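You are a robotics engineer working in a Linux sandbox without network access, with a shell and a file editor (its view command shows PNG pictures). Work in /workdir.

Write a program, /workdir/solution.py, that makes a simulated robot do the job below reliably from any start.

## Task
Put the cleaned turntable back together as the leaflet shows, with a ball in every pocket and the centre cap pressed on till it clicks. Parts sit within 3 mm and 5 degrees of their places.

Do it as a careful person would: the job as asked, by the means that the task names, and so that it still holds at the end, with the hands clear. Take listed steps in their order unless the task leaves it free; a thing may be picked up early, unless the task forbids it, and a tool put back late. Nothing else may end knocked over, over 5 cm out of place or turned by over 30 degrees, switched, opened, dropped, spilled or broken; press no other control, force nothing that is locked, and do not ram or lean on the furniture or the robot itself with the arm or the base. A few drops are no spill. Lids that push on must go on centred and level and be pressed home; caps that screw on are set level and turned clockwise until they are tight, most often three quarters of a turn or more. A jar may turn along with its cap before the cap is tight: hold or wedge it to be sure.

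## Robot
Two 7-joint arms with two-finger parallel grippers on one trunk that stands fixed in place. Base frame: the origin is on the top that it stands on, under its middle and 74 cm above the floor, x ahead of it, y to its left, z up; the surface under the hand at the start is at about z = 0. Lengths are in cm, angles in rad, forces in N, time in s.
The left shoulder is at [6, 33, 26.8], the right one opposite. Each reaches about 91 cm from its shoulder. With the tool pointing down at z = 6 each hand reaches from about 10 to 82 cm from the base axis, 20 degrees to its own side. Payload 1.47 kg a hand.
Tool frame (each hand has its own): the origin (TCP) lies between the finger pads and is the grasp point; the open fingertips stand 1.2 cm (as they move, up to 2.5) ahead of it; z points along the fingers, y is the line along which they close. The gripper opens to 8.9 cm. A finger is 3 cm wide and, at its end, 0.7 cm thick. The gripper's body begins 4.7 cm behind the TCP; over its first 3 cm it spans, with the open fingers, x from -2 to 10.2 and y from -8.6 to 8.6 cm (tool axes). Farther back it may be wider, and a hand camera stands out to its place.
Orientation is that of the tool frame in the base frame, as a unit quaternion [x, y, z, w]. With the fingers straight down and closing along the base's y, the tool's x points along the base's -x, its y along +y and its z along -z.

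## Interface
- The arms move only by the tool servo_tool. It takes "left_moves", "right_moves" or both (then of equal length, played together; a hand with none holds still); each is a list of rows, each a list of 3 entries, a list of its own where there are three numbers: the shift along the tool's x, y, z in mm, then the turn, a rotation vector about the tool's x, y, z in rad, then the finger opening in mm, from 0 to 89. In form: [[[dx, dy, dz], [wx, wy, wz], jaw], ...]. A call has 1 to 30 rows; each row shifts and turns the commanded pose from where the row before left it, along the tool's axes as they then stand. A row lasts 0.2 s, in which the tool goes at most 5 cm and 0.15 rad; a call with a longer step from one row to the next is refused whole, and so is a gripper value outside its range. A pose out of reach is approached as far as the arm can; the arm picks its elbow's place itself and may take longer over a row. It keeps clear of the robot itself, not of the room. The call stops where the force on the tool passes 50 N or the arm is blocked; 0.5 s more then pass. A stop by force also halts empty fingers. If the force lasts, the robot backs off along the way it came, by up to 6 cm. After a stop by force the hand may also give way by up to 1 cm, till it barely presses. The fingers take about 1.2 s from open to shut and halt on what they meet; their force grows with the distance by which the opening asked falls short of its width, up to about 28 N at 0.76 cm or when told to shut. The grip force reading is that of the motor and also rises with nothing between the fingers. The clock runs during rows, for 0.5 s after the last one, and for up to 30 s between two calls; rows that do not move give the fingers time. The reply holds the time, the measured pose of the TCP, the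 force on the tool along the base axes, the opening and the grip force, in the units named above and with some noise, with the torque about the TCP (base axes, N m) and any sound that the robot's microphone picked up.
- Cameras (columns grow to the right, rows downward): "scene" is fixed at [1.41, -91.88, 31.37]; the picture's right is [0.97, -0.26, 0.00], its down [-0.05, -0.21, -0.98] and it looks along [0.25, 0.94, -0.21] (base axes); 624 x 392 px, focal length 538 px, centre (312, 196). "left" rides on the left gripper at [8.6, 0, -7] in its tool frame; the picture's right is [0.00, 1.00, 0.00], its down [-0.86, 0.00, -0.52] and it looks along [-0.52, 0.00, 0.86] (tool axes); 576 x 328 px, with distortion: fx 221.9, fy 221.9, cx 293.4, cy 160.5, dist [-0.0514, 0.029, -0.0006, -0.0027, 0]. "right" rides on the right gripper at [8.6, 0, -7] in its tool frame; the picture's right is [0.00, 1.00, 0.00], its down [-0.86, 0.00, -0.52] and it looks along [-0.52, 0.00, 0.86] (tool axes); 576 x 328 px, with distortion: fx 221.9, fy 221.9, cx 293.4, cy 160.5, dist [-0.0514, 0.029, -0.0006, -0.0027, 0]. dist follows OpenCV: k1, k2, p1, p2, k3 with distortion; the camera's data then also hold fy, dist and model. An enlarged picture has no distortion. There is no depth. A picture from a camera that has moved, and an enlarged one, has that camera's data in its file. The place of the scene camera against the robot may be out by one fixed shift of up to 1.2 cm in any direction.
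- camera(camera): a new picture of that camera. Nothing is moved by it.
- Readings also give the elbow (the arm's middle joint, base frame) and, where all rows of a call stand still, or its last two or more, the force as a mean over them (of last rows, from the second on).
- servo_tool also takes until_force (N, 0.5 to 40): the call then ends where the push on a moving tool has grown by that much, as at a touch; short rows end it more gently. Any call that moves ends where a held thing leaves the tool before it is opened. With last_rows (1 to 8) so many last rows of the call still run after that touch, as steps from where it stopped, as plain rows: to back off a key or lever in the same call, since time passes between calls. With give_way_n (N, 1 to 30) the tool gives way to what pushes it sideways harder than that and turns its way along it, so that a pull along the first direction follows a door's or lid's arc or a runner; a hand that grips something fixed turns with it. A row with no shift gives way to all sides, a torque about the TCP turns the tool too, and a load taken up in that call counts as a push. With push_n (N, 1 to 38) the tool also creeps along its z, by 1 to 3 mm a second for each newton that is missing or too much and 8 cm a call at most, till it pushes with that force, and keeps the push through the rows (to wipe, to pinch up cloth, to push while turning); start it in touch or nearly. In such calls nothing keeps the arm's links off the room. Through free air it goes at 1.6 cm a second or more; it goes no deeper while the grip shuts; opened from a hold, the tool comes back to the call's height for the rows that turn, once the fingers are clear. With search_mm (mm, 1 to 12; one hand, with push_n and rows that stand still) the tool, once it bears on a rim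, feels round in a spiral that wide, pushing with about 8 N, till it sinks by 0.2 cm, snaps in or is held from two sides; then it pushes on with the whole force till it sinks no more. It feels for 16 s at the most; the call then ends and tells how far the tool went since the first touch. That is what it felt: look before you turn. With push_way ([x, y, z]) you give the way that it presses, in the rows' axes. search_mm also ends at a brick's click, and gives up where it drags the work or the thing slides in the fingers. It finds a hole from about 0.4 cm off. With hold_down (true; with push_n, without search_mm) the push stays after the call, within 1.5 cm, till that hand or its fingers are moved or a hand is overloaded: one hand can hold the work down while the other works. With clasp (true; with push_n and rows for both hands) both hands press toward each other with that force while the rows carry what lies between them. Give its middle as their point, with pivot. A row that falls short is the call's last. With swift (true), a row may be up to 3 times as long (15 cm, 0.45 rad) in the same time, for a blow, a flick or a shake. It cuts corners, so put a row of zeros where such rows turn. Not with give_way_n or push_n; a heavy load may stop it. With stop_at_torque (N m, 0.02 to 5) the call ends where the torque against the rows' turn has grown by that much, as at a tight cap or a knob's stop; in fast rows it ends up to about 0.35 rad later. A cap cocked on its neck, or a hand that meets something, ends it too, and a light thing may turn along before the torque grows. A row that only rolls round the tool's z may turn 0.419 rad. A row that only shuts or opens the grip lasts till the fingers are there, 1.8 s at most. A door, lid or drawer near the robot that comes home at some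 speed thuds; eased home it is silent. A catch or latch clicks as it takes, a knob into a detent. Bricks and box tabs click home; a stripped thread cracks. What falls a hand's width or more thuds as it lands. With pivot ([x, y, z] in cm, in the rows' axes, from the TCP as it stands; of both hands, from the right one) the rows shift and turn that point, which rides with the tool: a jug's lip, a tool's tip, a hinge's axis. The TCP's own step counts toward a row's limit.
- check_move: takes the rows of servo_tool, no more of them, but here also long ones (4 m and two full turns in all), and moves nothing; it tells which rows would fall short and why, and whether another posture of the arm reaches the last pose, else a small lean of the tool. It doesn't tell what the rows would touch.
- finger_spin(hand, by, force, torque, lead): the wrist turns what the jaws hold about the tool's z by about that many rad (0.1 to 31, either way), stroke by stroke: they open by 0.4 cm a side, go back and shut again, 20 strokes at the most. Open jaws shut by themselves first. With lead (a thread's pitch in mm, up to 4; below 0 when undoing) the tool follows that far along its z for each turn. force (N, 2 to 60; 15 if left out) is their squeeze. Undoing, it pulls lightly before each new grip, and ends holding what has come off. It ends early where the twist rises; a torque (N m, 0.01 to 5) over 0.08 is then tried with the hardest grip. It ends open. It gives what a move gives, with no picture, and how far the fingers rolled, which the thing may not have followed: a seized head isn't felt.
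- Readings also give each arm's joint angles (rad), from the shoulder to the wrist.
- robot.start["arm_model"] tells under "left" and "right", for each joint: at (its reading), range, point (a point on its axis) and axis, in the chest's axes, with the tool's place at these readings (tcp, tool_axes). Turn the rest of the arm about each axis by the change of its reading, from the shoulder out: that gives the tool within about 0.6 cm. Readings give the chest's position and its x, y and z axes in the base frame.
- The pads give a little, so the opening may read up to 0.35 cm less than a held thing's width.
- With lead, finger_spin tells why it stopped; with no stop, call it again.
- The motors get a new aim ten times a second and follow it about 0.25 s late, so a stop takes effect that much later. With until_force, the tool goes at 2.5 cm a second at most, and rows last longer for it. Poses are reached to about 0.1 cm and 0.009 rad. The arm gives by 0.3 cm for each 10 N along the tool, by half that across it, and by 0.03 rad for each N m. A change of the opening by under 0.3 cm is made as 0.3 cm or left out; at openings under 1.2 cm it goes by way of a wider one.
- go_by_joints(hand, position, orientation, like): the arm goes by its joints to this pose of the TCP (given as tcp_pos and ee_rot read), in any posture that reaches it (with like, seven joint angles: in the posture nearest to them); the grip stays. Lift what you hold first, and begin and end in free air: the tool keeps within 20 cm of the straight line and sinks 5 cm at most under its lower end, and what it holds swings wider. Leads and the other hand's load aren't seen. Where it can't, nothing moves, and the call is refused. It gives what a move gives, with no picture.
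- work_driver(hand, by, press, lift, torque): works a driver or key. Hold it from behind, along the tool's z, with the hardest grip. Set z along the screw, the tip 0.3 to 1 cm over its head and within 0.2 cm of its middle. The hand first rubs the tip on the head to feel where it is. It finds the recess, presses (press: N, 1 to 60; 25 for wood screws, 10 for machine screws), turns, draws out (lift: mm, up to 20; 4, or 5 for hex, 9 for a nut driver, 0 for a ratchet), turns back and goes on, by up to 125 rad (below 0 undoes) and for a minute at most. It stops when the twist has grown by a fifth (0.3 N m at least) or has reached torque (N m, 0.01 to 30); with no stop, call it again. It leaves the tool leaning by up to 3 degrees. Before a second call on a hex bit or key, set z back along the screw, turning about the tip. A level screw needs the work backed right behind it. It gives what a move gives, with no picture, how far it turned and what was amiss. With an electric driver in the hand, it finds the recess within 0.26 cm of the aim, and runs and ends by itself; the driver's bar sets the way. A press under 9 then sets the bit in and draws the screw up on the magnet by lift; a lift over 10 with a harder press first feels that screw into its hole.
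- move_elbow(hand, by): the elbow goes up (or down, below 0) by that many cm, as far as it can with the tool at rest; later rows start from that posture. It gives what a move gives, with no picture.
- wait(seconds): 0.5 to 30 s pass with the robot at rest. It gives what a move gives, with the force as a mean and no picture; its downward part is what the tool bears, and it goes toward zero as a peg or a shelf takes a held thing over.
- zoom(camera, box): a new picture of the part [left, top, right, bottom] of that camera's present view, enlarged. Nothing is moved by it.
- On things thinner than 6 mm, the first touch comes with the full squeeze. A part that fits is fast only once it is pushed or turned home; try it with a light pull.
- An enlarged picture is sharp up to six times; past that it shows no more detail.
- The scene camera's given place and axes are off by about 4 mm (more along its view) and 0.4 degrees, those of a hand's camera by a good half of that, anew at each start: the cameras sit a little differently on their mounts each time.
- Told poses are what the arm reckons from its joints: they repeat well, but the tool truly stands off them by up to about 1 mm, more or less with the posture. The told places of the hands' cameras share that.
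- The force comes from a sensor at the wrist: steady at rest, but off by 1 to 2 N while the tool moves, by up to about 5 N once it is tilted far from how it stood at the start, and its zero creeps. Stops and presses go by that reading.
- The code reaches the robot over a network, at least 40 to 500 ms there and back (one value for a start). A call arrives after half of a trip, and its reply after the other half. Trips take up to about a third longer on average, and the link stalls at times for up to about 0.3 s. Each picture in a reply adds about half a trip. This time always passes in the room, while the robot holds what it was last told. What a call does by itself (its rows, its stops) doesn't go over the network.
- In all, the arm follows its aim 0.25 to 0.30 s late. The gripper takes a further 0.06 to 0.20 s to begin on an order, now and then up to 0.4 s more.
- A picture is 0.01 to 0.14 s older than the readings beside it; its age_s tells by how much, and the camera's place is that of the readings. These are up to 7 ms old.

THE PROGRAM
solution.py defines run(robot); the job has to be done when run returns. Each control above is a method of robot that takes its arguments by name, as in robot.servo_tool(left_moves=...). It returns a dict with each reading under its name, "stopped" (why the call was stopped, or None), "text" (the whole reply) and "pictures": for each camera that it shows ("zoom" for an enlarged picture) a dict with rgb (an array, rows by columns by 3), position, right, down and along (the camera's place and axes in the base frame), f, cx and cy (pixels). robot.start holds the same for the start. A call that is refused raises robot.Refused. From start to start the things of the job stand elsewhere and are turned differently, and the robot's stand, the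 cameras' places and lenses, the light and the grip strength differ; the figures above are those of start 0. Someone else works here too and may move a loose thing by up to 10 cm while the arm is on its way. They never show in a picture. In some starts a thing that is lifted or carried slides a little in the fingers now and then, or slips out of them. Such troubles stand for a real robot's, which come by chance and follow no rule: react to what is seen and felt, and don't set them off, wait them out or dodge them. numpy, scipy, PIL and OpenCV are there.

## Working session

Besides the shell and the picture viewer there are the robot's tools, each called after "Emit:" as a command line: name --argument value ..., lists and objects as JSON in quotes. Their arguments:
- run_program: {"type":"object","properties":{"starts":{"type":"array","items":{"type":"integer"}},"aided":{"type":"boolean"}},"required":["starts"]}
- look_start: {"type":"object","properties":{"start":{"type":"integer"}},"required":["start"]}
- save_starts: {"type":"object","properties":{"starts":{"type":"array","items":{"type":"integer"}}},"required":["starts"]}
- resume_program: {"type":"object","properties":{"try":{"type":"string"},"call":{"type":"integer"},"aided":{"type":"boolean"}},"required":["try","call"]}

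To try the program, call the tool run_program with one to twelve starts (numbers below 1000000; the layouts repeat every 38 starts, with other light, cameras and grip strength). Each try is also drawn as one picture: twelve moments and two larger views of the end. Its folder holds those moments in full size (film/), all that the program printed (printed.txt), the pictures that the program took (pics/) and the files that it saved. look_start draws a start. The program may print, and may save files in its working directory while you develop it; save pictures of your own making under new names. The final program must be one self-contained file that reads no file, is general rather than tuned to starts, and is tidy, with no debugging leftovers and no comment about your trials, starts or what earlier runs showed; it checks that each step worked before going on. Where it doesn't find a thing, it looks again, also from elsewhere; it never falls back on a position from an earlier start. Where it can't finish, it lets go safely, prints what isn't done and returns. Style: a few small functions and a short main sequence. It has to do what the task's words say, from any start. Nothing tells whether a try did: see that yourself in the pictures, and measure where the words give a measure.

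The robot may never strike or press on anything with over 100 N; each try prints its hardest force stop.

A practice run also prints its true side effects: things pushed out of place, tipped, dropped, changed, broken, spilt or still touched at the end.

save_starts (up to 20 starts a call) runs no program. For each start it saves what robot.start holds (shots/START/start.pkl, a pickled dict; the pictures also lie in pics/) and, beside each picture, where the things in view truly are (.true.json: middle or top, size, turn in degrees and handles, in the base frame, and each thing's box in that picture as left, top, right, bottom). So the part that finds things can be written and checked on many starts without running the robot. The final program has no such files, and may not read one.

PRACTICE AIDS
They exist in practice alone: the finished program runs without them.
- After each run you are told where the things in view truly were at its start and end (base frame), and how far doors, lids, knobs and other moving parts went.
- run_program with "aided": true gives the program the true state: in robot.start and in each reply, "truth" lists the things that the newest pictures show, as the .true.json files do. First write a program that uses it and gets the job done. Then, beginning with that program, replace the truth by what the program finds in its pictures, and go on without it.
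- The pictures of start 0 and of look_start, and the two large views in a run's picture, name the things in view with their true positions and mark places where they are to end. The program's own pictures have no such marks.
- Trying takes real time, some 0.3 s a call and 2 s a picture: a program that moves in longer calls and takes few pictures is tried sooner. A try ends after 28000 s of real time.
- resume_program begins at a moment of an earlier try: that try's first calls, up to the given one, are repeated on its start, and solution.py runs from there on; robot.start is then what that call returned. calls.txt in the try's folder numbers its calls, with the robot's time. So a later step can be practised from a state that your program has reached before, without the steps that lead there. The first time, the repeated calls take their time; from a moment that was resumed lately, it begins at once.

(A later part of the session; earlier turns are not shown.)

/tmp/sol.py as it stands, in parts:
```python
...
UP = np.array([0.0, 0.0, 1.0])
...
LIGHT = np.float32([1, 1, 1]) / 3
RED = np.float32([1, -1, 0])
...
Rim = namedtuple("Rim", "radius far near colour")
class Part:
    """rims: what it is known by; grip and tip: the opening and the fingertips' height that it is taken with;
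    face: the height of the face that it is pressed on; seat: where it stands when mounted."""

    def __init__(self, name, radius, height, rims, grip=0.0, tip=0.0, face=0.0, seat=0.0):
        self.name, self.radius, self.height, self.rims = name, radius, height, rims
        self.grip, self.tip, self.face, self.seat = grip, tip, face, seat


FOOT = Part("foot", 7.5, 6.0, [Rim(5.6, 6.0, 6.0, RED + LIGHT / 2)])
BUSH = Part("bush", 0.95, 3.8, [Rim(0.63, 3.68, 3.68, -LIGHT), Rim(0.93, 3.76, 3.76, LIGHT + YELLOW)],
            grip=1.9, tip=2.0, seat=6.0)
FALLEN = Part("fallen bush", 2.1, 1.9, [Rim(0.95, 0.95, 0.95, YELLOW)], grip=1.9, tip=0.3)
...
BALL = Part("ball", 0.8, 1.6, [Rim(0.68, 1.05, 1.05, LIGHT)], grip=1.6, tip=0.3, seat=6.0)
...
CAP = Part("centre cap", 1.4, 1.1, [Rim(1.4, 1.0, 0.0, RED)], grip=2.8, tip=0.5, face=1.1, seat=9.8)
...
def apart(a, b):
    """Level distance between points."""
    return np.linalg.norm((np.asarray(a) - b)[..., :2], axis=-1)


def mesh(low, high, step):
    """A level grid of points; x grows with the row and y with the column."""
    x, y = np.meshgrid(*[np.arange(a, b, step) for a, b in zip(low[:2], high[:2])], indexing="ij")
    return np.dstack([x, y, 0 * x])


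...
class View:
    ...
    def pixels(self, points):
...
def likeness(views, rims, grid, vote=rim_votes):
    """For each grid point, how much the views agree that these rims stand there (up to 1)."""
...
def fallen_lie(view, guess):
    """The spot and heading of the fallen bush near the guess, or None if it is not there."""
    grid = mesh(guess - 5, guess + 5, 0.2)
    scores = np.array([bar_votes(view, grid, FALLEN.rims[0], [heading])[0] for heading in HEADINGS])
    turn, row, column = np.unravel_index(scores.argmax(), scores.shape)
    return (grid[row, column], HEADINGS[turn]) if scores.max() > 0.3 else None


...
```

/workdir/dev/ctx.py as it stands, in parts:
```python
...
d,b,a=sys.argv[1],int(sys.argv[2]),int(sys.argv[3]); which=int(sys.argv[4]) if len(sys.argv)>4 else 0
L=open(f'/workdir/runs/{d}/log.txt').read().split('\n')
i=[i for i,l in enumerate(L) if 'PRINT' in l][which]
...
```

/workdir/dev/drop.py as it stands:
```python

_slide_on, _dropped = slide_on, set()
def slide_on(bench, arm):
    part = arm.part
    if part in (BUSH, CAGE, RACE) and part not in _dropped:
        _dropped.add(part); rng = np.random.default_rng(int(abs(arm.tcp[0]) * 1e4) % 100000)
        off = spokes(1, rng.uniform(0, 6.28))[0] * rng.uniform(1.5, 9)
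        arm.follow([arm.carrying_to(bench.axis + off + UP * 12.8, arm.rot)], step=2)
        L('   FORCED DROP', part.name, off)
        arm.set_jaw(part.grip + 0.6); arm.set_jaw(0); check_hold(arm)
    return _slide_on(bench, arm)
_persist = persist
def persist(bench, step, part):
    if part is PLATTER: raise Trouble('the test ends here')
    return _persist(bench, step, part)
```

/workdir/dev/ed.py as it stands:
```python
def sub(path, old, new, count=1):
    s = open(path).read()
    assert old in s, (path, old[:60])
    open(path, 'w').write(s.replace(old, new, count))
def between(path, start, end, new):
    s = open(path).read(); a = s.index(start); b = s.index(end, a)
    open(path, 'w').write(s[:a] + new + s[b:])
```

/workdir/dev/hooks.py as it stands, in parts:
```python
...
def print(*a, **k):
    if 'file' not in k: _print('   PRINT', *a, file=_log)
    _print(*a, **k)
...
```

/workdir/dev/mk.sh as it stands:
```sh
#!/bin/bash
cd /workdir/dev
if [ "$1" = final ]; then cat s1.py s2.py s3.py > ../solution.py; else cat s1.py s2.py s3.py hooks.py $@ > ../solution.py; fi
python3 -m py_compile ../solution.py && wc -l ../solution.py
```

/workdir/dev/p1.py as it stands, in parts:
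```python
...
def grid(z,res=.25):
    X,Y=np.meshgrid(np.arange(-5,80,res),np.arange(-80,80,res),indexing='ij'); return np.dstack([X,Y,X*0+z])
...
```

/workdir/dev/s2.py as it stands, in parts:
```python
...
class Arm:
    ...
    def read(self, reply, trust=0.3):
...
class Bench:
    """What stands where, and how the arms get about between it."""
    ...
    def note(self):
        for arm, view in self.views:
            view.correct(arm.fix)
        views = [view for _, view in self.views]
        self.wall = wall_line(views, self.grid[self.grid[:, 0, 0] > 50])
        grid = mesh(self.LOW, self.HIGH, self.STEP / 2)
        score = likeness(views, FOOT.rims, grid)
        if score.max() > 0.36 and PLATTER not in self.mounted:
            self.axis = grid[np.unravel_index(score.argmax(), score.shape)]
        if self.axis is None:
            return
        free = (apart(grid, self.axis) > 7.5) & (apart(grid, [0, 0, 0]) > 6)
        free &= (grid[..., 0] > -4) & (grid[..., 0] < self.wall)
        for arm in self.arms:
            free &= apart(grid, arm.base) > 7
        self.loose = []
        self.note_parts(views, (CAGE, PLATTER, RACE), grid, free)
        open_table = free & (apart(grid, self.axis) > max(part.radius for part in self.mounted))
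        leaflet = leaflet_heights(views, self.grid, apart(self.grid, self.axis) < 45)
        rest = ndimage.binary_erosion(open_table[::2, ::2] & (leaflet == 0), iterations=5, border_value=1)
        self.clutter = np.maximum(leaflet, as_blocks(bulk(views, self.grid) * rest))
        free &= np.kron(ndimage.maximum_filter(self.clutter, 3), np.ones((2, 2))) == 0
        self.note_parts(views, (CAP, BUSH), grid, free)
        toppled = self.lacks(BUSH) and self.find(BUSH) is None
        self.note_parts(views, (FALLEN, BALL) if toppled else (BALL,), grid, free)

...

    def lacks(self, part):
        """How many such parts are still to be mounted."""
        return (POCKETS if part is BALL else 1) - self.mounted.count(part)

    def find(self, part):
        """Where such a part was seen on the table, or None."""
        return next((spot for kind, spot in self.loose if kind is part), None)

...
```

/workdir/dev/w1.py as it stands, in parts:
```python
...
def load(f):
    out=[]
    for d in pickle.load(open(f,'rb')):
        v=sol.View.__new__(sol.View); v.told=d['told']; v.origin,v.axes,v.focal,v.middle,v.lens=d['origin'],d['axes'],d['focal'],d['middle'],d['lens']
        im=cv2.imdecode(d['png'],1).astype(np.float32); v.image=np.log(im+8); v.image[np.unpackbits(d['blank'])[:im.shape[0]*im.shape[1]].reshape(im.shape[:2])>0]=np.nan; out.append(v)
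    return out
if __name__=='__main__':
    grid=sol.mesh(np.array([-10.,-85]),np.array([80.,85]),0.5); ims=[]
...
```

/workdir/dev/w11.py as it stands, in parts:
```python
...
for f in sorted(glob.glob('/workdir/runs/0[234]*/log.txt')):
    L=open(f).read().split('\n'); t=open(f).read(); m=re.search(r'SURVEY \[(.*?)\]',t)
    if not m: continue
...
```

```bash
cd /workdir/dev && cat > w12.py <<'EOF'
import sys,glob,numpy as np,cv2,warnings; warnings.simplefilter('ignore')
sys.path.insert(0,'/tmp'); import sol
from w1 import load
rows=[]
for d,p in (('155',(32.2,19.2,7.9)),('160',(32.9,21.5,7.9)),('159',(37.2,8.1,7)),('161',(14.4,-13.6,1.4)),('156',(31.9,-5,1)),('152',(52.9,-16.8,.8))):
    f=sorted(glob.glob(f'/workdir/runs/042_start{d}/survey*.pkl'),key=lambda s:int(s.split('survey')[1][:-4]))[-1]
    V=load(f); p=np.array(p); V.sort(key=lambda v:-(v.origin-p)[2]/np.linalg.norm(v.origin-p)); T=[]
    for v in V[:5]:
        u=v.pixels(p); im=np.nan_to_num(np.exp(v.image)-8).astype(np.uint8)[...,::-1]
        T.append(cv2.resize(cv2.getRectSubPix(im,(90,70),tuple(map(float,u))),(234,182),interpolation=cv2.INTER_CUBIC))
    z=sorted(glob.glob(f'/workdir/runs/042_start{d}/v*.jpg'))[-1 if d!='156' else -2]
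    T.append(cv2.resize(cv2.imread(z),(234,182))); rows.append(np.hstack(T))
cv2.imwrite('/workdir/a.png',np.vstack(rows))
EOF
python3 w12.py; for d in 152 153 156 158; do grep -h "FORCED\|TRUTH" ../runs/042_start$d/log.txt | sed -E "s/\('(ball|foot|platter|cap)[^)]*\)', [0-9]+\),? ?//g" | cut -c1-160 | head -8; done
```

```text
   FORCED DROP bush [-5.37 -0.31  0.  ]
   TRUTH [('bush(21.7, -10.6, 1.0)', 90), ('cage(25.7, -36.4, 0.7)', 0), ('race(43.7, 5.3, 0.9)', 0)]
   TRUTH [('bush(21.7, -10.6, 1.0)', 90), ('cage(25.7, -36.4, 0.7)', 0), ('race(43.7, 5.3, 0.9)', 0)]
   TRUTH [('bush(21.7, -10.6, 1.0)', 90), ('cage(25.7, -36.4, 0.7)', 0), ('race(43.7, 5.3, 0.9)', 0)]
   TRUTH [('bush(21.7, -10.6, 1.0)', 90), ('cage(25.7, -36.4, 0.7)', 0), ('race(43.7, 5.3, 0.9)', 0)]
   TRUTH [('bush(42.2, 26.4, 0.9)', 90), ('cage(25.7, -36.4, 0.7)', 0), ('race(43.7, 5.3, 0.9)', 0)]
   FORCED DROP cage [ 1.92 -1.09  0.  ]
   TRUTH [('bush(33.5, -13.0, 7.9)', 180), ('cage(45.4, -17.9, 1.3)', 5), ('race(43.7, 5.3, 0.9)', 0)]
   FORCED DROP bush [-7.54  3.01  0.  ]
   TRUTH [('bush(7.8, 7.4, 1.0)', 90), ('cage(24.5, -34.1, 0.7)', 0), ('race(23.1, 14.6, 0.9)', 0)]
   FORCED DROP cage [0.84 1.69 0.  ]
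   TRUTH [('bush(33.6, -3.0, 7.9)', 180), ('cage(40.0, 8.2, 1.2)', 5), ('race(23.1, 14.6, 0.9)', 0)]
   TRUTH [('bush(33.6, -3.0, 7.9)', 180), ('cage(30.4, -49.2, 0.7)', 0), ('race(23.1, 14.6, 0.9)', 0)]
   TRUTH [('bush(33.6, -3.0, 7.9)', 180), ('cage(33.6, -3.0, 6.8)', 0), ('race(23.1, 14.6, 0.9)', 0)]
   TRUTH [('bush(33.6, -3.0, 7.9)', 180), ('cage(33.6, -3.0, 6.8)', 0), ('race(23.1, 14.6, 0.9)', 0)]
   TRUTH [('bush(33.6, -3.0, 7.9)', 180), ('cage(33.6, -3.0, 6.8)', 0), ('race(23.1, 14.6, 0.9)', 0)]
   FORCED DROP bush [ 6.48 -0.64  0.  ]
   TRUTH [('bush(50.4, 16.0, 1.0)', 90), ('cage(16.3, -0.6, 0.7)', 0), ('race(44.6, 31.5, 0.9)', 0)]
   TRUTH [('bush(42.5, 46.8, 1.0)', 90), ('cage(16.3, -0.6, 0.7)', 0), ('race(44.6, 31.5, 0.9)', 0)]
   FORCED DROP cage [-3.04 -4.61  0.  ]
   TRUTH [('bush(33.6, 17.0, 7.9)', 0), ('cage(31.4, -1.9, 0.7)', 180), ('race(44.6, 31.5, 0.9)', 0)]
   TRUTH [('bush(33.6, 17.0, 7.9)', 0), ('cage(31.6, -2.9, 0.7)', 180), ('race(44.6, 31.5, 0.9)', 0)]
   TRUTH []
   TRUTH []
   FORCED DROP bush [-1.22 -0.99  0.  ]
   TRUTH [('bush(20.9, -17.2, 1.0)', 90), ('cage(23.5, -52.1, 0.7)', 0), ('race(44.6, -8.5, 0.9)', 0)]
   FORCED DROP cage [-0.3  -6.17  0.  ]
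   TRUTH [('bush(33.6, -23.0, 7.9)', 180), ('cage(32.7, -37.3, 1.7)', 10), ('race(44.6, -8.5, 0.9)', 0)]
   TRUTH [('bush(33.6, -23.0, 7.9)', 180), ('cage(32.7, -37.4, 0.7)', 0), ('race(44.6, -8.5, 0.9)', 0)]
   TRUTH [('bush(33.7, -23.0, 7.9)', 180), ('cage(33.7, -23.0, 6.7)', 0), ('race(44.6, -8.5, 0.9)', 0)]
   FORCED DROP top race [3.92 1.42 0.  ]
   TRUTH [('bush(33.6, -23.0, 7.9)', 180), ('cage(33.6, -23.0, 6.7)', 0), ('race(45.7, -18.9, 1.4)', 5)]
```

View /workdir/a.png

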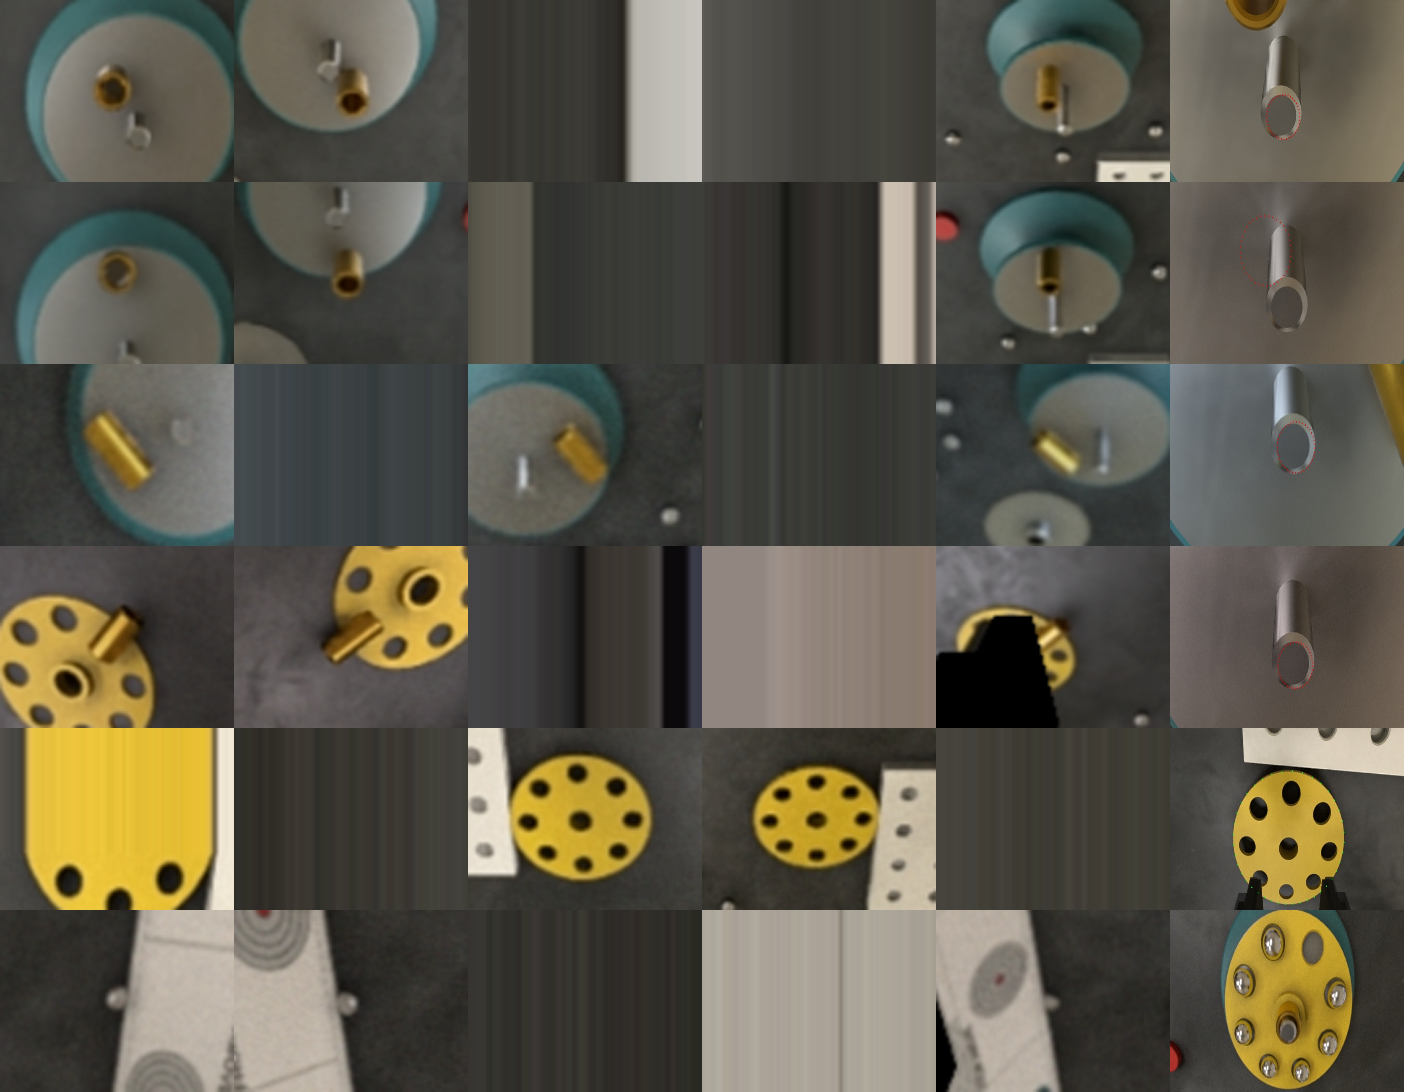

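```bash
cd /workdir/dev && cat s1.py s2.py s3.py > /tmp/sol.py && cat > w13.py <<'EOF'
import sys,glob,re,numpy as np,cv2,warnings; warnings.simplefilter('ignore')
sys.path.insert(0,'/tmp'); import sol
from sol import *
from w1 import load
from multiprocessing import Pool
cv2.setNumThreads(1)
CASES=[('042_start155',k,(32.2,19.2)) for k in (2,3,4,5)]+[('042_start160',k,(32.9,21.5)) for k in (3,4,5,6)]+[('042_start159',k,(37.2,8.1)) for k in (2,3,4,5)]+[('042_start161',k,(14.4,-13.6)) for k in (3,4,5,6)]+[('042_start152',2,(21.7,-10.6)),('042_start153',2,(7.8,7.4)),('042_start156',2,(50.4,16)),('042_start158',2,(20.9,-17.2)),('042_start156',4,(99,99)),('042_start158',3,(99,99))]
def one(c):
    d,k,p=c; V=load(f'/workdir/runs/{d}/survey{k}.pkl'); t=open(f'/workdir/runs/{d}/log.txt').read(); l=re.findall(r'SURVEY (.*)',t)[1]
    ax=np.array(re.match(r'\[(.*?)\]',l)[1].split(),float); loose=dict(eval(l[l.index(']')+1:])); p=np.array([*p,0]); out=f'{d[4:]} {k}: '
    for nm,spot,z,r in (('foot',ax,6,5.6),('cage',loose['cage'],.4,7),('race',loose['race'],.3,7),('pl',loose['platter'],3,10),('true',p,0,3)):
        spot=np.array([*spot[:2],0]); g=mesh(spot-r-4,spot+r+4,.25)+UP*z; ok=(apart(g,spot)<r)&((apart(g,spot)>1.3)|(nm=='true')); out+=f' | {nm}'
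        for tag,rims,vote in (('U',BUSH.rims,rim_votes),('Y',FALLEN.rims,bar_votes),('R',[Rim(.95,.95,.95,RED)],bar_votes)):
            s=likeness(V,rims,g,vote)*ok; b=g[np.unravel_index(s.argmax(),s.shape)]
            out+=f" {tag}{int(s.max()*100):02d}{'*' if apart(b,p)<1 else ' '}"
    return out
if __name__=='__main__':
    with Pool(4) as P: print('\n'.join(P.map(one,CASES)))
EOF
python3 w13.py
```

```text
start155 2:  | foot U44* Y45* R29* | cage U11  Y36  R18  | race U06  Y14  R07  | pl U05  Y10  R07  | true U13  Y29  R24 
start155 3:  | foot U14* Y45* R32* | cage U12  Y37  R18  | race U06  Y14  R07  | pl U06  Y13  R07  | true U08  Y27  R22 
start155 4:  | foot U37* Y43* R30* | cage U10  Y36  R18  | race U08  Y14  R07  | pl U07  Y12  R07  | true U13  Y28  R23 
start155 5:  | foot U25* Y43  R31  | cage U10  Y34  R17  | race U08  Y11  R07  | pl U05  Y12  R07  | true U06  Y21  R20 
start160 3:  | foot U47* Y48* R38* | cage U11  Y34  R17  | race U06  Y12  R08  | pl U06  Y11  R06  | true U10  Y23  R19 
start160 4:  | foot U36* Y41* R33* | cage U09  Y34  R17  | race U06  Y11  R07  | pl U06  Y09  R06  | true U08  Y20* R16*
start160 5:  | foot U34* Y44* R34* | cage U08  Y33  R16  | race U06  Y12  R07  | pl U08  Y09  R05  | true U10  Y23* R20*
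start160 6:  | foot U52* Y47* R35* | cage U11  Y35  R17  | race U07  Y14  R08  | pl U05  Y08  R06  | true U14  Y22  R17 
start159 2:  | foot U21  Y62* R37* | cage U10  Y35  R17  | race U05  Y12  R08  | pl U06  Y09  R07  | true U15* Y33* R25*
start159 3:  | foot U17* Y68* R42* | cage U12  Y35  R18  | race U07  Y11  R08  | pl U05  Y09  R06  | true U15* Y36  R28*
start159 4:  | foot U21* Y67* R40* | cage U08  Y34  R17  | race U04  Y12  R08  | pl U05  Y09  R08  | true U15  Y37* R25*
start159 5:  | foot U15* Y68* R42* | cage U09  Y33  R16  | race U06  Y12  R08  | pl U07  Y10  R06  | true U16  Y31* R24*
start161 3:  | foot U06  Y17  R21  | cage U13  Y48* R34* | race U05  Y12  R07  | pl U05  Y10  R06  | true U15  Y50* R33*
start161 4:  | foot U07  Y20  R21  | cage U12  Y55* R38* | race U05  Y11  R07  | pl U05  Y09  R05  | true U14  Y53* R36*
start161 5:  | foot U05  Y20  R22  | cage U12  Y50* R36* | race U05  Y11  R07  | pl U05  Y09  R05  | true U14  Y51* R35*
start161 6:  | foot U06  Y18  R20  | cage U12  Y54* R36* | race U06  Y13  R07  | pl U07  Y08  R05  | true U10  Y53* R35*
start152 2:  | foot U06  Y19  R22  | cage U09  Y38  R17  | race U06  Y12  R08  | pl U05  Y10  R06  | true U06  Y69* R41*
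start153 2:  | foot U10  Y21  R22  | cage U12  Y36  R16  | race U06  Y07  R05  | pl U05  Y07  R04  | true U11  Y60* R34*
start156 2:  | foot U06  Y20  R22  | cage U11  Y32  R15  | race U06  Y14  R09  | pl U06  Y12  R10  | true U08  Y64* R41*
start158 2:  | foot U05  Y18  R21  | cage U15  Y36  R18  | race U05  Y12  R06  | pl U05  Y12  R06  | true U08  Y65* R42*
start156 4:  | foot U08  Y29  R21  | cage U04  Y05  R05  | race U07  Y14  R09  | pl U06  Y13  R08  | true U00  Y01  R01 
start158 3:  | foot U11  Y26  R22  | cage U05  Y04  R03  | race U06  Y13  R06  | pl U05  Y14  R11  | true U01* Y01  R00 
```

```bash
cd /workdir/dev && python3 - <<'EOF'
from ed import *
sub('s1.py','FOOT = Part("foot", 7.5, 6.0, [Rim(5.6, 6.0, 6.0, RED + LIGHT / 2)])','FOOT = Part("foot", 7.5, 6.0, [Rim(5.6, 6.0, 6.0, RED + LIGHT / 2)], face=6.0)')
sub('s1.py','face: the height of the face that it is pressed on;','face: the height of its broad upper face;')
sub('s1.py','    grid = mesh(guess - 5, guess + 5, 0.2)\n','    grid = mesh(guess - 5, guess + 5, 0.2) + UP * guess[2]\n')
between('s2.py','        self.note_parts(views, (CAP, BUSH), grid, free)','    def lacks(','''        self.note_parts(views, (CAP,), grid, free)
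        if self.lacks(BUSH):
            self.note_bush(views, grid, free)
        self.note_parts(views, (BALL,), grid, free)

    def note_parts(self, views, parts, grid, free):
        """Notes the likeliest free places for those of the parts that are lacking; these are then free no more."""
        for part in filter(self.lacks, parts):
            vote, least = {BALL: (glint_votes, 0.2), FALLEN: (bar_votes, 0.45)}.get(part, (rim_votes, 0.2))
            score = likeness(views, part.rims, grid, vote)
            for missed, spot in self.misses:
                score[(apart(grid, spot) < 1.5) & (missed is part)] *= 0.6
            for _ in range(self.lacks(part)):
                best = np.unravel_index((score * free).argmax(), free.shape)
                if score[best] > least:
                    self.loose.append((part, grid[best]))
                    free &= apart(grid, grid[best]) > max(part.radius + 0.7, 2.4)

    def note_bush(self, views, grid, free):
        """Once dropped, the bush may stand or lie on the table or on any broad part."""
        tops = [(grid + UP * part.face, (apart(grid, spot) > 1.4) & (apart(grid, spot) < part.radius + 0.7))
                for part, spot in [(FOOT, self.axis)] + self.loose if part is not CAP]
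        for part, (places, area) in itertools.product((BUSH, FALLEN), [(grid, free)] + tops):
            self.note_parts(views, (part,), places, area)
            if self.find(part) is not None:
                return

''')
EOF
cat s1.py s2.py s3.py > /tmp/sol.py; cat > w14.py <<'EOF'
import sys,pickle,numpy as np,cv2,time,warnings,types; warnings.simplefilter('ignore')
sys.path.insert(0,'/tmp'); import sol
from w1 import load
from w13 import CASES
from multiprocessing import Pool
def one(c):
    d,k,p=c
    b=sol.Bench(types.SimpleNamespace(start=pickle.load(open(f'/workdir/shots/{int(d[9:])%38}/start.pkl','rb'))))
    V=load(f'/workdir/runs/{d}/survey{k}.pkl')
    for v in V: v.correct=lambda fix:None
    b.views=[(b.arms[0],v) for v in V]; t=time.time(); b.note()
    return f'{d} {k} {time.time()-t:.0f}s {p} '+str([(q.name,s.tolist()) for q,s in b.loose if 'bush' in q.name])+f' balls {sum(q is sol.BALL for q,_ in b.loose)}'
if __name__=='__main__':
    with Pool(4) as P: print('\n'.join(P.map(one,CASES)))
EOF
python3 w14.py
```

```text
042_start155 2 13s (32.2, 19.2) [('bush', [32.0, 19.25, 6.0])] balls 8
042_start155 3 25s (32.2, 19.2) [('fallen bush', [32.0, 19.25, 6.0])] balls 8
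042_start155 4 12s (32.2, 19.2) [('bush', [32.0, 19.25, 6.0])] balls 8
042_start155 5 12s (32.2, 19.2) [('bush', [32.0, 19.25, 6.0])] balls 8
042_start160 3 12s (32.9, 21.5) [('bush', [33.0, 21.75, 6.0])] balls 8
042_start160 4 12s (32.9, 21.5) [('bush', [33.0, 21.5, 6.0])] balls 8
042_start160 5 13s (32.9, 21.5) [('bush', [33.0, 21.5, 6.0])] balls 8
042_start160 6 12s (32.9, 21.5) [('bush', [33.0, 21.5, 6.0])] balls 8
042_start159 2 12s (37.2, 8.1) [('bush', [36.5, 8.75, 6.0])] balls 8
042_start159 3 26s (37.2, 8.1) [('fallen bush', [37.0, 8.0, 6.0])] balls 8
042_start159 4 12s (37.2, 8.1) [('bush', [37.0, 8.25, 6.0])] balls 8
042_start159 5 26s (37.2, 8.1) [('fallen bush', [37.0, 8.0, 6.0])] balls 8
042_start161 3 31s (14.4, -13.6) [('fallen bush', [14.5, -13.5, 0.4])] balls 8
042_start161 4 30s (14.4, -13.6) [('fallen bush', [14.5, -13.5, 0.4])] balls 8
042_start161 5 30s (14.4, -13.6) [('fallen bush', [14.25, -13.5, 0.4])] balls 8
042_start161 6 30s (14.4, -13.6) [('fallen bush', [14.5, -13.5, 0.4])] balls 8
042_start152 2 20s (21.7, -10.6) [('fallen bush', [21.75, -10.75, 0.0])] balls 8
042_start153 2 19s (7.8, 7.4) [('fallen bush', [7.75, 7.5, 0.0])] balls 8
042_start156 2 20s (50.4, 16) [('fallen bush', [50.25, 16.0, 0.0])] balls 8
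042_start158 2 18s (20.9, -17.2) [('fallen bush', [21.0, -17.25, 0.0])] balls 8
042_start156 4 26s (99, 99) [] balls 8
042_start158 3 5s (99, 99) [('bush', [36.75, 43.5, 0.0])] balls 8
```

```bash
cd /workdir/dev && sed -e 's/in (BUSH, CAGE, RACE) and/in (BUSH,) and/' -e 's/if part is PLATTER: raise/if part is CAGE: raise/' -e 's/rng.uniform(1.5, 9)/rng.uniform(1.5, 9 if bench.axis[1] > 5 else 5)/' drop.py > drop2.py && ./mk.sh drop2.py
```

```text
1318 ../solution.py
```

Emit:
run_program --starts '[155,159,160,161,162,166]' --aided true

```text
start 155: the program ran to its end; ended at 273 s after 130 calls; force stops 0; side effects: none; picture: runs/043_start155/film.png
truly, at the start (base frame, cm): brass bush middle [50.5, -8.5, 1.9], turned 34.0 degrees; ball cage middle [22.5, -16.2, 0.7], turned 80.0 degrees; steel ball middle [35.2, -22.9, 0.8], turned -96.0 degrees; steel ball middle [32.4, -7.0, 0.8], turned 55.0 degrees; steel ball middle [33.4, 0.8, 0.8], turned -59.0 degrees; steel ball middle [43.4, 5.2, 0.8], turned 64.0 degrees; steel ball middle [49.7, 20.5, 0.8], turned -153.0 degrees; steel ball middle [41.7, -24.7, 0.8], turned -68.0 degrees; steel ball middle [57.1, -14.6, 0.8], turned 115.0 degrees; top race middle [45.2, 33.5, 0.9], turned -80.0 degrees; turntable platter middle [24.6, 44.7, 1.5], turned -180.0 degrees; centre cap middle [16.8, 21.4, 0.6], turned 78.0 degrees; ball holder middle [42.1, -8.5, 0.7], turned -90.0 degrees; turntable foot middle [33.6, 17.0, 5.3], turned -90.0 degrees; leaflet middle [63.5, 17.0, 13.3], turned -90.0 degrees
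truly, at the end (base frame, cm): brass bush middle [33.6, 17.0, 7.9], turned 89.0 degrees; ball cage middle [22.5, -16.2, 0.7], turned 80.0 degrees; steel ball middle [33.4, 0.8, 0.8], turned -59.0 degrees; steel ball middle [43.4, 5.2, 0.8], turned 64.0 degrees; steel ball middle [49.7, 20.5, 0.8], turned -153.0 degrees; steel ball middle [57.1, -14.6, 0.8], turned 115.0 degrees; top race middle [45.2, 33.5, 0.9], turned -80.0 degrees; turntable platter middle [24.6, 44.7, 1.5], turned -180.0 degrees; centre cap middle [16.8, 21.4, 0.6], turned 78.0 degrees; sugar rose middle [26.4, 83.3, 2.7], turned -90.0 degrees; cake candle middle [31.6, 83.3, 5.0], turned -90.0 degrees; sugar rose middle [26.4, 88.5, 2.7], turned -90.0 degrees; cake candle middle [31.6, 88.5, 5.0], turned -90.0 degrees; heart topper middle [36.8, 83.3, 5.4], turned -90.0 degrees; decoration block middle [31.6, 88.5, 1.5], turned -90.0 degrees; cake candle middle [36.8, 88.5, 5.0], turned -90.0 degrees
Once more, as the bush has slipped.
Stopped, as the test ends here. Not mounted: cage, ball, top race, platter, centre cap

start 159: the program ran to its end; ended at 379 s after 172 calls; force stops 0; side effects: none; picture: runs/043_start159/film.png
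truly, at the start (base frame, cm): brass bush middle [50.6, -21.1, 1.9], turned -135.0 degrees; ball cage middle [18.7, -21.2, 0.7], turned -73.0 degrees; steel ball middle [47.5, 12.3, 0.8], turned 10.0 degrees; steel ball middle [45.5, 0.1, 0.8], turned 59.0 degrees; steel ball middle [41.1, -4.2, 0.8], turned 134.0 degrees; steel ball middle [35.8, -4.4, 0.8], turned -43.0 degrees; steel ball middle [50.3, 16.3, 0.8], turned 69.0 degrees; steel ball middle [47.5, -3.9, 0.8], turned 70.0 degrees; steel ball middle [47.6, 8.1, 0.8], turned -108.0 degrees; top race middle [40.4, 24.9, 0.9], turned -74.0 degrees; turntable platter middle [41.8, 50.3, 1.5], turned -142.0 degrees; centre cap middle [21.9, 18.3, 0.6], turned -46.0 degrees; ball holder middle [42.1, -18.5, 0.7], turned -90.0 degrees; turntable foot middle [33.6, 7.0, 5.3], turned -90.0 degrees; leaflet middle [63.1, 5.9, 13.3], turned -90.0 degrees
truly, at the end (base frame, cm): 
Once more, as the bush has slipped.
Stopped, as the test ends here. Not mounted: cage, ball, top race, platter, centre cap

start 160: the program ran to its end; ended at 356 s after 156 calls; force stops 0; side effects: none; picture: runs/043_start160/film.png
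truly, at the start (base frame, cm): brass bush middle [14.6, 23.6, 1.9], turned -102.0 degrees; ball cage middle [19.9, -13.5, 0.7], turned 98.0 degrees; steel ball middle [31.9, -2.0, 0.8], turned 160.0 degrees; steel ball middle [28.4, 3.5, 0.8], turned -133.0 degrees; steel ball middle [54.6, -13.2, 0.8], turned 70.0 degrees; steel ball middle [43.9, 14.4, 0.8], turned 138.0 degrees; steel ball middle [59.5, -6.6, 0.8], turned 0.0 degrees; steel ball middle [33.4, -20.9, 0.8], turned -54.0 degrees; steel ball middle [37.2, 6.1, 0.8], turned -88.0 degrees; steel ball middle [39.5, -22.2, 0.8], turned 90.0 degrees; top race middle [41.4, 34.8, 0.9], turned -66.0 degrees; turntable platter middle [39.4, 58.7, 1.5], turned 21.0 degrees; centre cap middle [22.8, 20.0, 0.6], turned -86.0 degrees; ball holder middle [42.1, -8.5, 0.7], turned -90.0 degrees; turntable foot middle [33.6, 17.0, 5.3], turned -90.0 degrees; leaflet middle [62.0, 21.7, 13.3], turned -92.0 degrees
truly, at the end (base frame, cm): brass bush middle [33.6, 17.0, 7.9], turned 3.0 degrees; ball cage middle [19.9, -13.5, 0.7], turned 98.0 degrees; steel ball middle [31.9, -2.0, 0.8], turned 160.0 degrees; steel ball middle [28.4, 3.5, 0.8], turned -133.0 degrees; steel ball middle [54.6, -13.2, 0.8], turned 70.0 degrees; steel ball middle [43.9, 14.4, 0.8], turned 138.0 degrees; steel ball middle [59.5, -6.6, 0.8], turned 0.0 degrees; steel ball middle [37.2, 6.1, 0.8], turned -88.0 degrees; top race middle [41.4, 34.8, 0.9], turned -66.0 degrees; turntable platter middle [39.4, 58.7, 1.5], turned 21.0 degrees; centre cap middle [22.8, 20.0, 0.6], turned -86.0 degrees; sugar rose middle [26.4, 83.3, 2.7], turned -90.0 degrees; cake candle middle [31.6, 83.3, 5.0], turned -90.0 degrees; sugar rose middle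 [26.4, 88.5, 2.7], turned -90.0 degrees; heart topper middle [36.8, 83.3, 5.4], turned -90.0 degrees; decoration block middle [31.6, 88.5, 1.5], turned -90.0 degrees
Once more, as the bush has slipped.
Stopped, as the test ends here. Not mounted: cage, ball, top race, platter, centre cap

start 161: the program ran to its end; ended at 288 s after 133 calls; force stops 0; side effects: none; picture: runs/043_start161/film.png
truly, at the start (base frame, cm): brass bush middle [34.2, -6.1, 1.9], turned -129.0 degrees; ball cage middle [10.1, -16.9, 0.7], turned 84.0 degrees; steel ball middle [27.6, -8.9, 0.8], turned 100.0 degrees; steel ball middle [45.0, -1.9, 0.8], turned 149.0 degrees; steel ball middle [17.2, 9.0, 0.8], turned 75.0 degrees; steel ball middle [31.3, -31.0, 0.8], turned -178.0 degrees; steel ball middle [45.0, 3.8, 0.8], turned -34.0 degrees; steel ball middle [61.2, -19.4, 0.8], turned 77.0 degrees; steel ball middle [21.8, -25.8, 0.8], turned 10.0 degrees; steel ball middle [49.8, -8.4, 0.8], turned -101.0 degrees; top race middle [41.9, 22.2, 0.9], turned -93.0 degrees; turntable platter middle [42.0, 43.0, 1.5], turned 100.0 degrees; centre cap middle [11.7, 4.9, 0.6], turned -25.0 degrees; turntable foot middle [33.6, 7.0, 5.3], turned -90.0 degrees; leaflet middle [63.5, 7.0, 13.3], turned -90.0 degrees; ball holder middle [42.1, -18.5, 0.7], turned -90.0 degrees
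truly, at the end (base frame, cm): brass bush middle [33.6, 7.0, 7.9], turned -119.0 degrees; ball cage middle [10.1, -16.9, 0.7], turned 84.0 degrees; steel ball middle [27.6, -8.9, 0.8], turned 100.0 degrees; steel ball middle [45.0, -1.9, 0.8], turned 149.0 degrees; steel ball middle [17.2, 9.0, 0.8], turned 75.0 degrees; steel ball middle [31.3, -31.0, 0.8], turned -178.0 degrees; steel ball middle [45.0, 3.8, 0.8], turned -34.0 degrees; steel ball middle [61.2, -19.4, 0.8], turned 77.0 degrees; steel ball middle [21.8, -25.8, 0.8], turned 10.0 degrees; steel ball middle [49.8, -8.4, 0.8], turned -101.0 degrees; top race middle [41.9, 22.2, 0.9], turned -93.0 degrees; turntable platter middle [42.0, 43.0, 1.5], turned 100.0 degrees; centre cap middle [11.7, 4.9, 0.6], turned -25.0 degrees; sugar rose middle [26.4, 73.3, 2.7], turned -90.0 degrees; sugar rose middle [26.4, 78.5, 2.7], turned -90.0 degrees; cake candle middle [31.6, 73.3, 5.0], turned -90.0 degrees
Once more, as the bush has slipped.
Stopped, as the test ends here. Not mounted: cage, ball, top race, platter, centre cap

start 162: the program ran to its end; ended at 343 s after 160 calls; force stops 0; side effects: none; picture: runs/043_start162/film.png
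truly, at the start (base frame, cm): brass bush middle [49.8, -29.7, 1.9], turned 137.0 degrees; ball cage middle [18.1, -44.8, 0.7], turned -12.0 degrees; steel ball middle [43.7, -50.4, 0.8], turned -78.0 degrees; steel ball middle [52.9, -36.1, 0.8], turned 11.0 degrees; steel ball middle [35.1, -25.9, 0.8], turned 97.0 degrees; steel ball middle [19.2, -22.3, 0.8], turned 70.0 degrees; steel ball middle [32.6, -48.4, 0.8], turned 167.0 degrees; steel ball middle [48.9, -11.6, 0.8], turned 12.0 degrees; steel ball middle [47.2, -23.6, 0.8], turned 52.0 degrees; steel ball middle [48.7, -17.3, 0.8], turned -96.0 degrees; top race middle [16.4, -1.5, 0.9], turned 153.0 degrees; turntable platter middle [28.5, 27.0, 1.5], turned 84.0 degrees; centre cap middle [40.6, 3.1, 0.6], turned -30.0 degrees; ball holder middle [42.1, -38.5, 0.7], turned -90.0 degrees; turntable foot middle [33.6, -13.0, 5.3], turned -90.0 degrees; leaflet middle [63.0, -11.1, 13.3], turned -89.0 degrees
truly, at the end (base frame, cm): brass bush middle [33.6, -12.9, 7.9], turned 171.0 degrees; ball cage middle [18.1, -44.8, 0.7], turned -12.0 degrees; steel ball middle [43.7, -50.4, 0.8], turned -78.0 degrees; steel ball middle [52.9, -36.1, 0.8], turned 11.0 degrees; steel ball middle [19.2, -22.3, 0.8], turned 70.0 degrees; steel ball middle [32.6, -48.4, 0.8], turned 167.0 degrees; top race middle [16.4, -1.5, 0.9], turned 153.0 degrees; turntable platter middle [28.5, 27.0, 1.5], turned 84.0 degrees; centre cap middle [46.8, 24.8, 0.6], turned -26.0 degrees; sugar rose middle [26.4, 58.5, 2.7], turned -90.0 degrees; sugar rose middle [31.6, 63.7, 2.7], turned -90.0 degrees; cake candle middle [31.6, 58.5, 5.0], turned -90.0 degrees; sugar rose middle [26.4, 53.3, 2.7], turned -90.0 degrees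; cake candle middle [36.8, 63.7, 5.0], turned -90.0 degrees; cake candle middle [31.6, 53.3, 5.0], turned -90.0 degrees; decoration block middle [31.6, 58.5, 1.5], turned -90.0 degrees
Once more, as the bush has slipped.
Stopped, as the test ends here. Not mounted: cage, ball, top race, platter, centre cap

start 166: the program ran to its end; ended at 573 s after 246 calls; force stops 0; side effects: none; picture: runs/043_start166/film.png
truly, at the start (base frame, cm): brass bush middle [5.1, -9.8, 1.9], turned 80.0 degrees; ball cage middle [23.9, -21.1, 0.7], turned 1.0 degrees; steel ball middle [32.9, -20.8, 0.8], turned -119.0 degrees; steel ball middle [45.5, -12.9, 0.8], turned 167.0 degrees; steel ball middle [31.1, -34.0, 0.8], turned -105.0 degrees; steel ball middle [44.6, -43.2, 0.8], turned 176.0 degrees; steel ball middle [46.2, -5.3, 0.8], turned -146.0 degrees; steel ball middle [52.4, -26.8, 0.8], turned 15.0 degrees; steel ball middle [50.5, -10.0, 0.8], turned -120.0 degrees; top race middle [37.3, 13.5, 0.9], turned -96.0 degrees; turntable platter middle [46.5, 35.5, 1.5], turned 105.0 degrees; centre cap middle [15.0, 0.8, 0.6], turned -113.0 degrees; chocolate brownie middle [30.6, -80.0, 1.1], turned -96.0 degrees; turntable foot middle [33.6, -3.0, 5.3], turned -90.0 degrees; leaflet middle [63.5, -3.0, 13.3], turned -90.0 degrees
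truly, at the end (base frame, cm): brass bush middle [33.6, -3.0, 7.9], turned 126.0 degrees; ball cage middle [23.9, -21.1, 0.7], turned 1.0 degrees; steel ball middle [44.6, -43.2, 0.8], turned 176.0 degrees; steel ball middle [22.3, -12.0, 0.8], turned 74.0 degrees; steel ball middle [52.4, -26.8, 0.8], turned 15.0 degrees; top race middle [37.3, 13.5, 0.9], turned -96.0 degrees; turntable platter middle [46.5, 35.5, 1.5], turned 105.0 degrees; centre cap middle [15.0, 0.8, 0.6], turned -113.0 degrees; sugar rose middle [26.4, 68.5, 2.7], turned -90.0 degrees; sugar rose middle [26.4, 63.3, 2.7], turned -90.0 degrees; cake candle middle [31.6, 68.5, 5.0], turned -90.0 degrees; sugar rose middle [31.6, 73.7, 2.7], turned -90.0 degrees; cake candle middle [31.6, 63.3, 5.0], turned -90.0 degrees; chocolate brownie middle [30.6, -80.0, 1.1], turned -96.0 degrees; cake candle middle [36.8, 73.7, 5.0], turned -90.0 degrees; heart topper middle [36.8, 63.3, 5.4], turned -90.0 degrees
Once more, as the bush has slipped.
Once more, as the bush is not where it was seen.
Once more, as the bush is not where it was seen.
Stopped, as the test ends here. Not mounted: cage, ball, top race, platter, centre cap
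```

```bash
cd /workdir/dev && python3 sumlog.py 043 | cut -c1-330; for d in 159 162 166; do echo == $d; grep -n "FORCED\|TRUTH\|LIE\|SEE bush\|MISS\|SEE spindle\|WAY.*\(stand_up\|set_down\)" ../runs/043_start$d/log.txt | sed -E "s/\('(ball|foot|platter|cage|race)[^)]*\)', [0-9]+\),? ?//g" | cut -c1-170; done
```

```text
043_start155 END 272.7 calls 130 pics chk0 press [] | 75:.288, 1.073], 'heard': 'thud'}; L87: the bush has slipped.; SLID bush [-0.1   0.03 -0.07] t180; L136:he test ends here. Not mounted: cage, bal
043_start159 END 378.6 calls 172 pics chk7 press [] | 74:ut_on<mount  {'heard': 'thud'}; L86: the bush has slipped.; L135:stand_up 11.6/7.7; SLID bush [ 0.23  0.01 -0.07] t180; search@10.67; L171:he test ends here. Not mounted: cage, bal
043_start160 END 356.1 calls 156 pics chk0 press [] | 74:ut_on<mount  {'heard': 'thud'}; L86: the bush has slipped.; search@10.57; L157:he test ends here. Not mounted: cage, bal
043_start161 END 287.6 calls 133 pics chk0 press [] | L87: the bush has slipped.; L139:he test ends here. Not mounted: cage, bal
043_start162 END 342.8 calls 160 pics chk0 press [] | L88: the bush has slipped.; L124:stand_up 10.2/10.2; search@10.29!; L161:he test ends here. Not mounted: cage, bal
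043_start166 END 572.7 calls 246 pics chk0 press [] | L84: the bush has slipped.; L117:MISS bush; L118: the bush is not where it was seen.; L168:MISS bush; L169: the bush is not where it was seen.; SLID bush [-0.24 -0.    0.04] t180; L241:he test ends here. Not mounted: cage, bal
== 159
72:   SEE bush [ 50.52 -21.17   0.  ] off [ 0.27 -0.17] dr=0.011 q=0.76 s=0.80 TRUE d=[0.08 0.07] z=0.0 tilt=0 z0 0.0
83:   FORCED DROP bush [-6.44  4.65  0.  ]
113:   TRUTH [('bush(-1.0, 23.5, 1.0)', 90), ('cap(26.3, 32.9, 0.6)', 0), ]
124:   LIE (array([-1.05, 24.05, -0.  ]), np.float64(90.0)) TRUE d=[ 0.05 -0.55] z=-0.1 tilt=90 [-177.0]
135:   WAY left cost 11.6 best 7.7 polar [0.6  0.55 0.  ] stand_up
142:   WAY left cost 2.9 best 2.9 polar [ 1.42 -1.02  0.  ] set_down
152:   SEE bush [17.83 46.82  0.  ] off [-0.13 -0.21] dr=-0.004 q=0.92 s=0.72 TRUE d=[0.17 0.18] z=0.0 tilt=180 z0 -0.0
170:   SEE spindle [33.45  6.9   0.  ] off [ 0.04 -0.02] dr=0.001 q=0.92 s=0.77 TRUE d=[0.15 0.1 ] z=0.0 tilt=0 z0 0.0
== 162
74:   SEE bush [ 49.75 -29.79   0.  ] off [-0.   -0.29] dr=0.005 q=0.74 s=0.79 TRUE d=[0.05 0.09] z=0.0 tilt=0 z0 0.0
85:   FORCED DROP bush [2.36 1.18 0.  ]
115:   TRUTH [('bush(45.2, 21.1, 1.0)', 90), ('cap(46.8, 24.8, 0.6)', 0), ]
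122:   LIE (array([45.25, 21.  ,  0.  ]), np.float64(165.00000000000003)) TRUE d=[-0.05  0.1 ] z=-0.3 tilt=90 [75.0]
124:   WAY left cost 10.2 best 10.2 polar [ 0.04 -0.85 -0.  ] stand_up
130:   WAY left cost 1.9 best 1.9 polar [1.26 0.72 0.  ] set_down
141:   SEE bush [42.02 11.1   0.  ] off [0.02 0.1 ] dr=0.010 q=0.77 s=0.74 TRUE d=[-0.12 -0.  ] z=0.0 tilt=0 z0 -0.0
160:   SEE spindle [ 33.66 -12.95   0.  ] off [-0.    0.05] dr=-0.005 q=0.85 s=0.73 TRUE d=[-0.06 -0.05] z=0.0 tilt=0 z0 0.0
== 166
70:   SEE bush [ 5.06 -9.78  0.  ] off [ 0.06 -0.28] dr=0.010 q=0.81 s=0.78 TRUE d=[ 0.04 -0.02] z=0.0 tilt=0 z0 0.0
81:   FORCED DROP bush [-1.51 -1.09  0.  ]
110:   TRUTH [('bush(32.0, -4.1, 7.9)', 0), ('cap(15.0, 0.8, 0.6)', 0), ]
117:   MISS bush [31.92 -4.36  6.  ] off [-0.08  1.64] dr=-0.143 q=0.45 s=0.67 TRUE d=[0.08 0.26] z=6.0 tilt=0 z0 6.0
142:   TRUTH [('bush(32.0, -4.1, 7.9)', 0), ('cap(15.0, 0.8, 0.6)', 0), ]
146:   LIE (array([31.15, -4.25,  6.  ]), np.float64(29.999999999999996)) TRUE d=[0.85 0.15] z=6.0 tilt=0 [108.0]
151:   WAY left cost 7.9 best 7.9 polar [-1.61  0.55  0.  ] stand_up
157:   WAY left cost 2.2 best 2.2 polar [-1.38 -1.02 -0.  ] set_down
168:   MISS bush [18.52 16.06  0.  ] off [0.56 1.1 ] dr=0.007 q=0.40 s=0.21 TRUE d=[-0.02 -0.36] z=-0.2 tilt=90 z0 -0.0
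194:   TRUTH [('bush(18.5, 15.7, 0.9)', 90), ('cap(15.0, 0.8, 0.6)', 0), ]
198:   LIE (array([18.3 , 15.75,  0.  ]), np.float64(50.0)) TRUE d=[ 0.2  -0.05] z=-0.2 tilt=90 [139.0]
205:   WAY left cost 3.5 best 3.5 polar [-1.25  0.55  0.  ] stand_up
211:   WAY left cost 1.1 best 1.1 polar [-1.39 -1.02 -0.  ] set_down
223:   SEE bush [18.03 15.19  0.  ] off [0.14 0.24] dr=0.008 q=0.79 s=0.74 TRUE d=[-0.13 -0.19] z=0.0 tilt=180 z0 0.0
240:   SEE spindle [33.69 -2.85  0.  ] off [-0.   -0.04] dr=0.009 q=0.91 s=0.75 TRUE d=[-0.09 -0.15] z=0.0 tilt=0 z0 0.0
```

```bash
cd /workdir/dev && for i in 1 2 3; do cp s$i.py s${i}_v6.py; done; ./mk.sh final && python3 -m pyflakes ../solution.py 2>&1 | head; awk 'length>120{print FILENAME": "FNR": "length}' ../solution.py; grep -n -i "truth\|open(\|pickle\|debug\|start [0-9]\|trial" ../solution.py; python3 - <<'EOF'
import ast,re
src=open('/workdir/solution.py').read(); t=ast.parse(src)
names=[n.name for n in ast.walk(t) if isinstance(n,(ast.FunctionDef,ast.ClassDef))]+[x.id for n in t.body if isinstance(n,ast.Assign) for g in n.targets for x in ast.walk(g) if isinstance(x,ast.Name)]
print('unused:',[n for n in names if len(re.findall(r'\b'+n+r'\b',src))<2])
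print(sorted(((n.end_lineno-n.lineno+1,n.name) for n in ast.walk(t) if isinstance(n,ast.FunctionDef)),reverse=True)[:8])
EOF
sed -n '/    def note(self)/,/    def note_parts/p' ../solution.py
```

```text
1189 ../solution.py
python3.13: No module named pyflakes
unused: []
[(26, 'note'), (24, 'press_home'), (23, 'pick_platter'), (17, 'take'), (17, 'stand_up'), (17, 'check_seat'), (17, 'bulk'), (17, 'approach')]
    def note(self):
        for arm, view in self.views:
            view.correct(arm.fix)
        views = [view for _, view in self.views]
        self.wall = wall_line(views, self.grid[self.grid[:, 0, 0] > 50])
        grid = mesh(self.LOW, self.HIGH, self.STEP / 2)
        score = likeness(views, FOOT.rims, grid)
        if score.max() > 0.36 and PLATTER not in self.mounted:
            self.axis = grid[np.unravel_index(score.argmax(), score.shape)]
        if self.axis is None:
            return
        free = (apart(grid, self.axis) > 7.5) & (apart(grid, [0, 0, 0]) > 6)
        free &= (grid[..., 0] > -4) & (grid[..., 0] < self.wall)
        for arm in self.arms:
            free &= apart(grid, arm.base) > 7
        self.loose = []
        self.note_parts(views, (CAGE, PLATTER, RACE), grid, free)
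        open_table = free & (apart(grid, self.axis) > max(part.radius for part in self.mounted))
        leaflet = leaflet_heights(views, self.grid, apart(self.grid, self.axis) < 45)
        rest = ndimage.binary_erosion(open_table[::2, ::2] & (leaflet == 0), iterations=5, border_value=1)
        self.clutter = np.maximum(leaflet, as_blocks(bulk(views, self.grid) * rest))
        free &= np.kron(ndimage.maximum_filter(self.clutter, 3), np.ones((2, 2))) == 0
        self.note_parts(views, (CAP,), grid, free)
        if self.lacks(BUSH):
            self.note_bush(views, grid, free)
        self.note_parts(views, (BALL,), grid, free)

    def note_parts(self, views, parts, grid, free):
```

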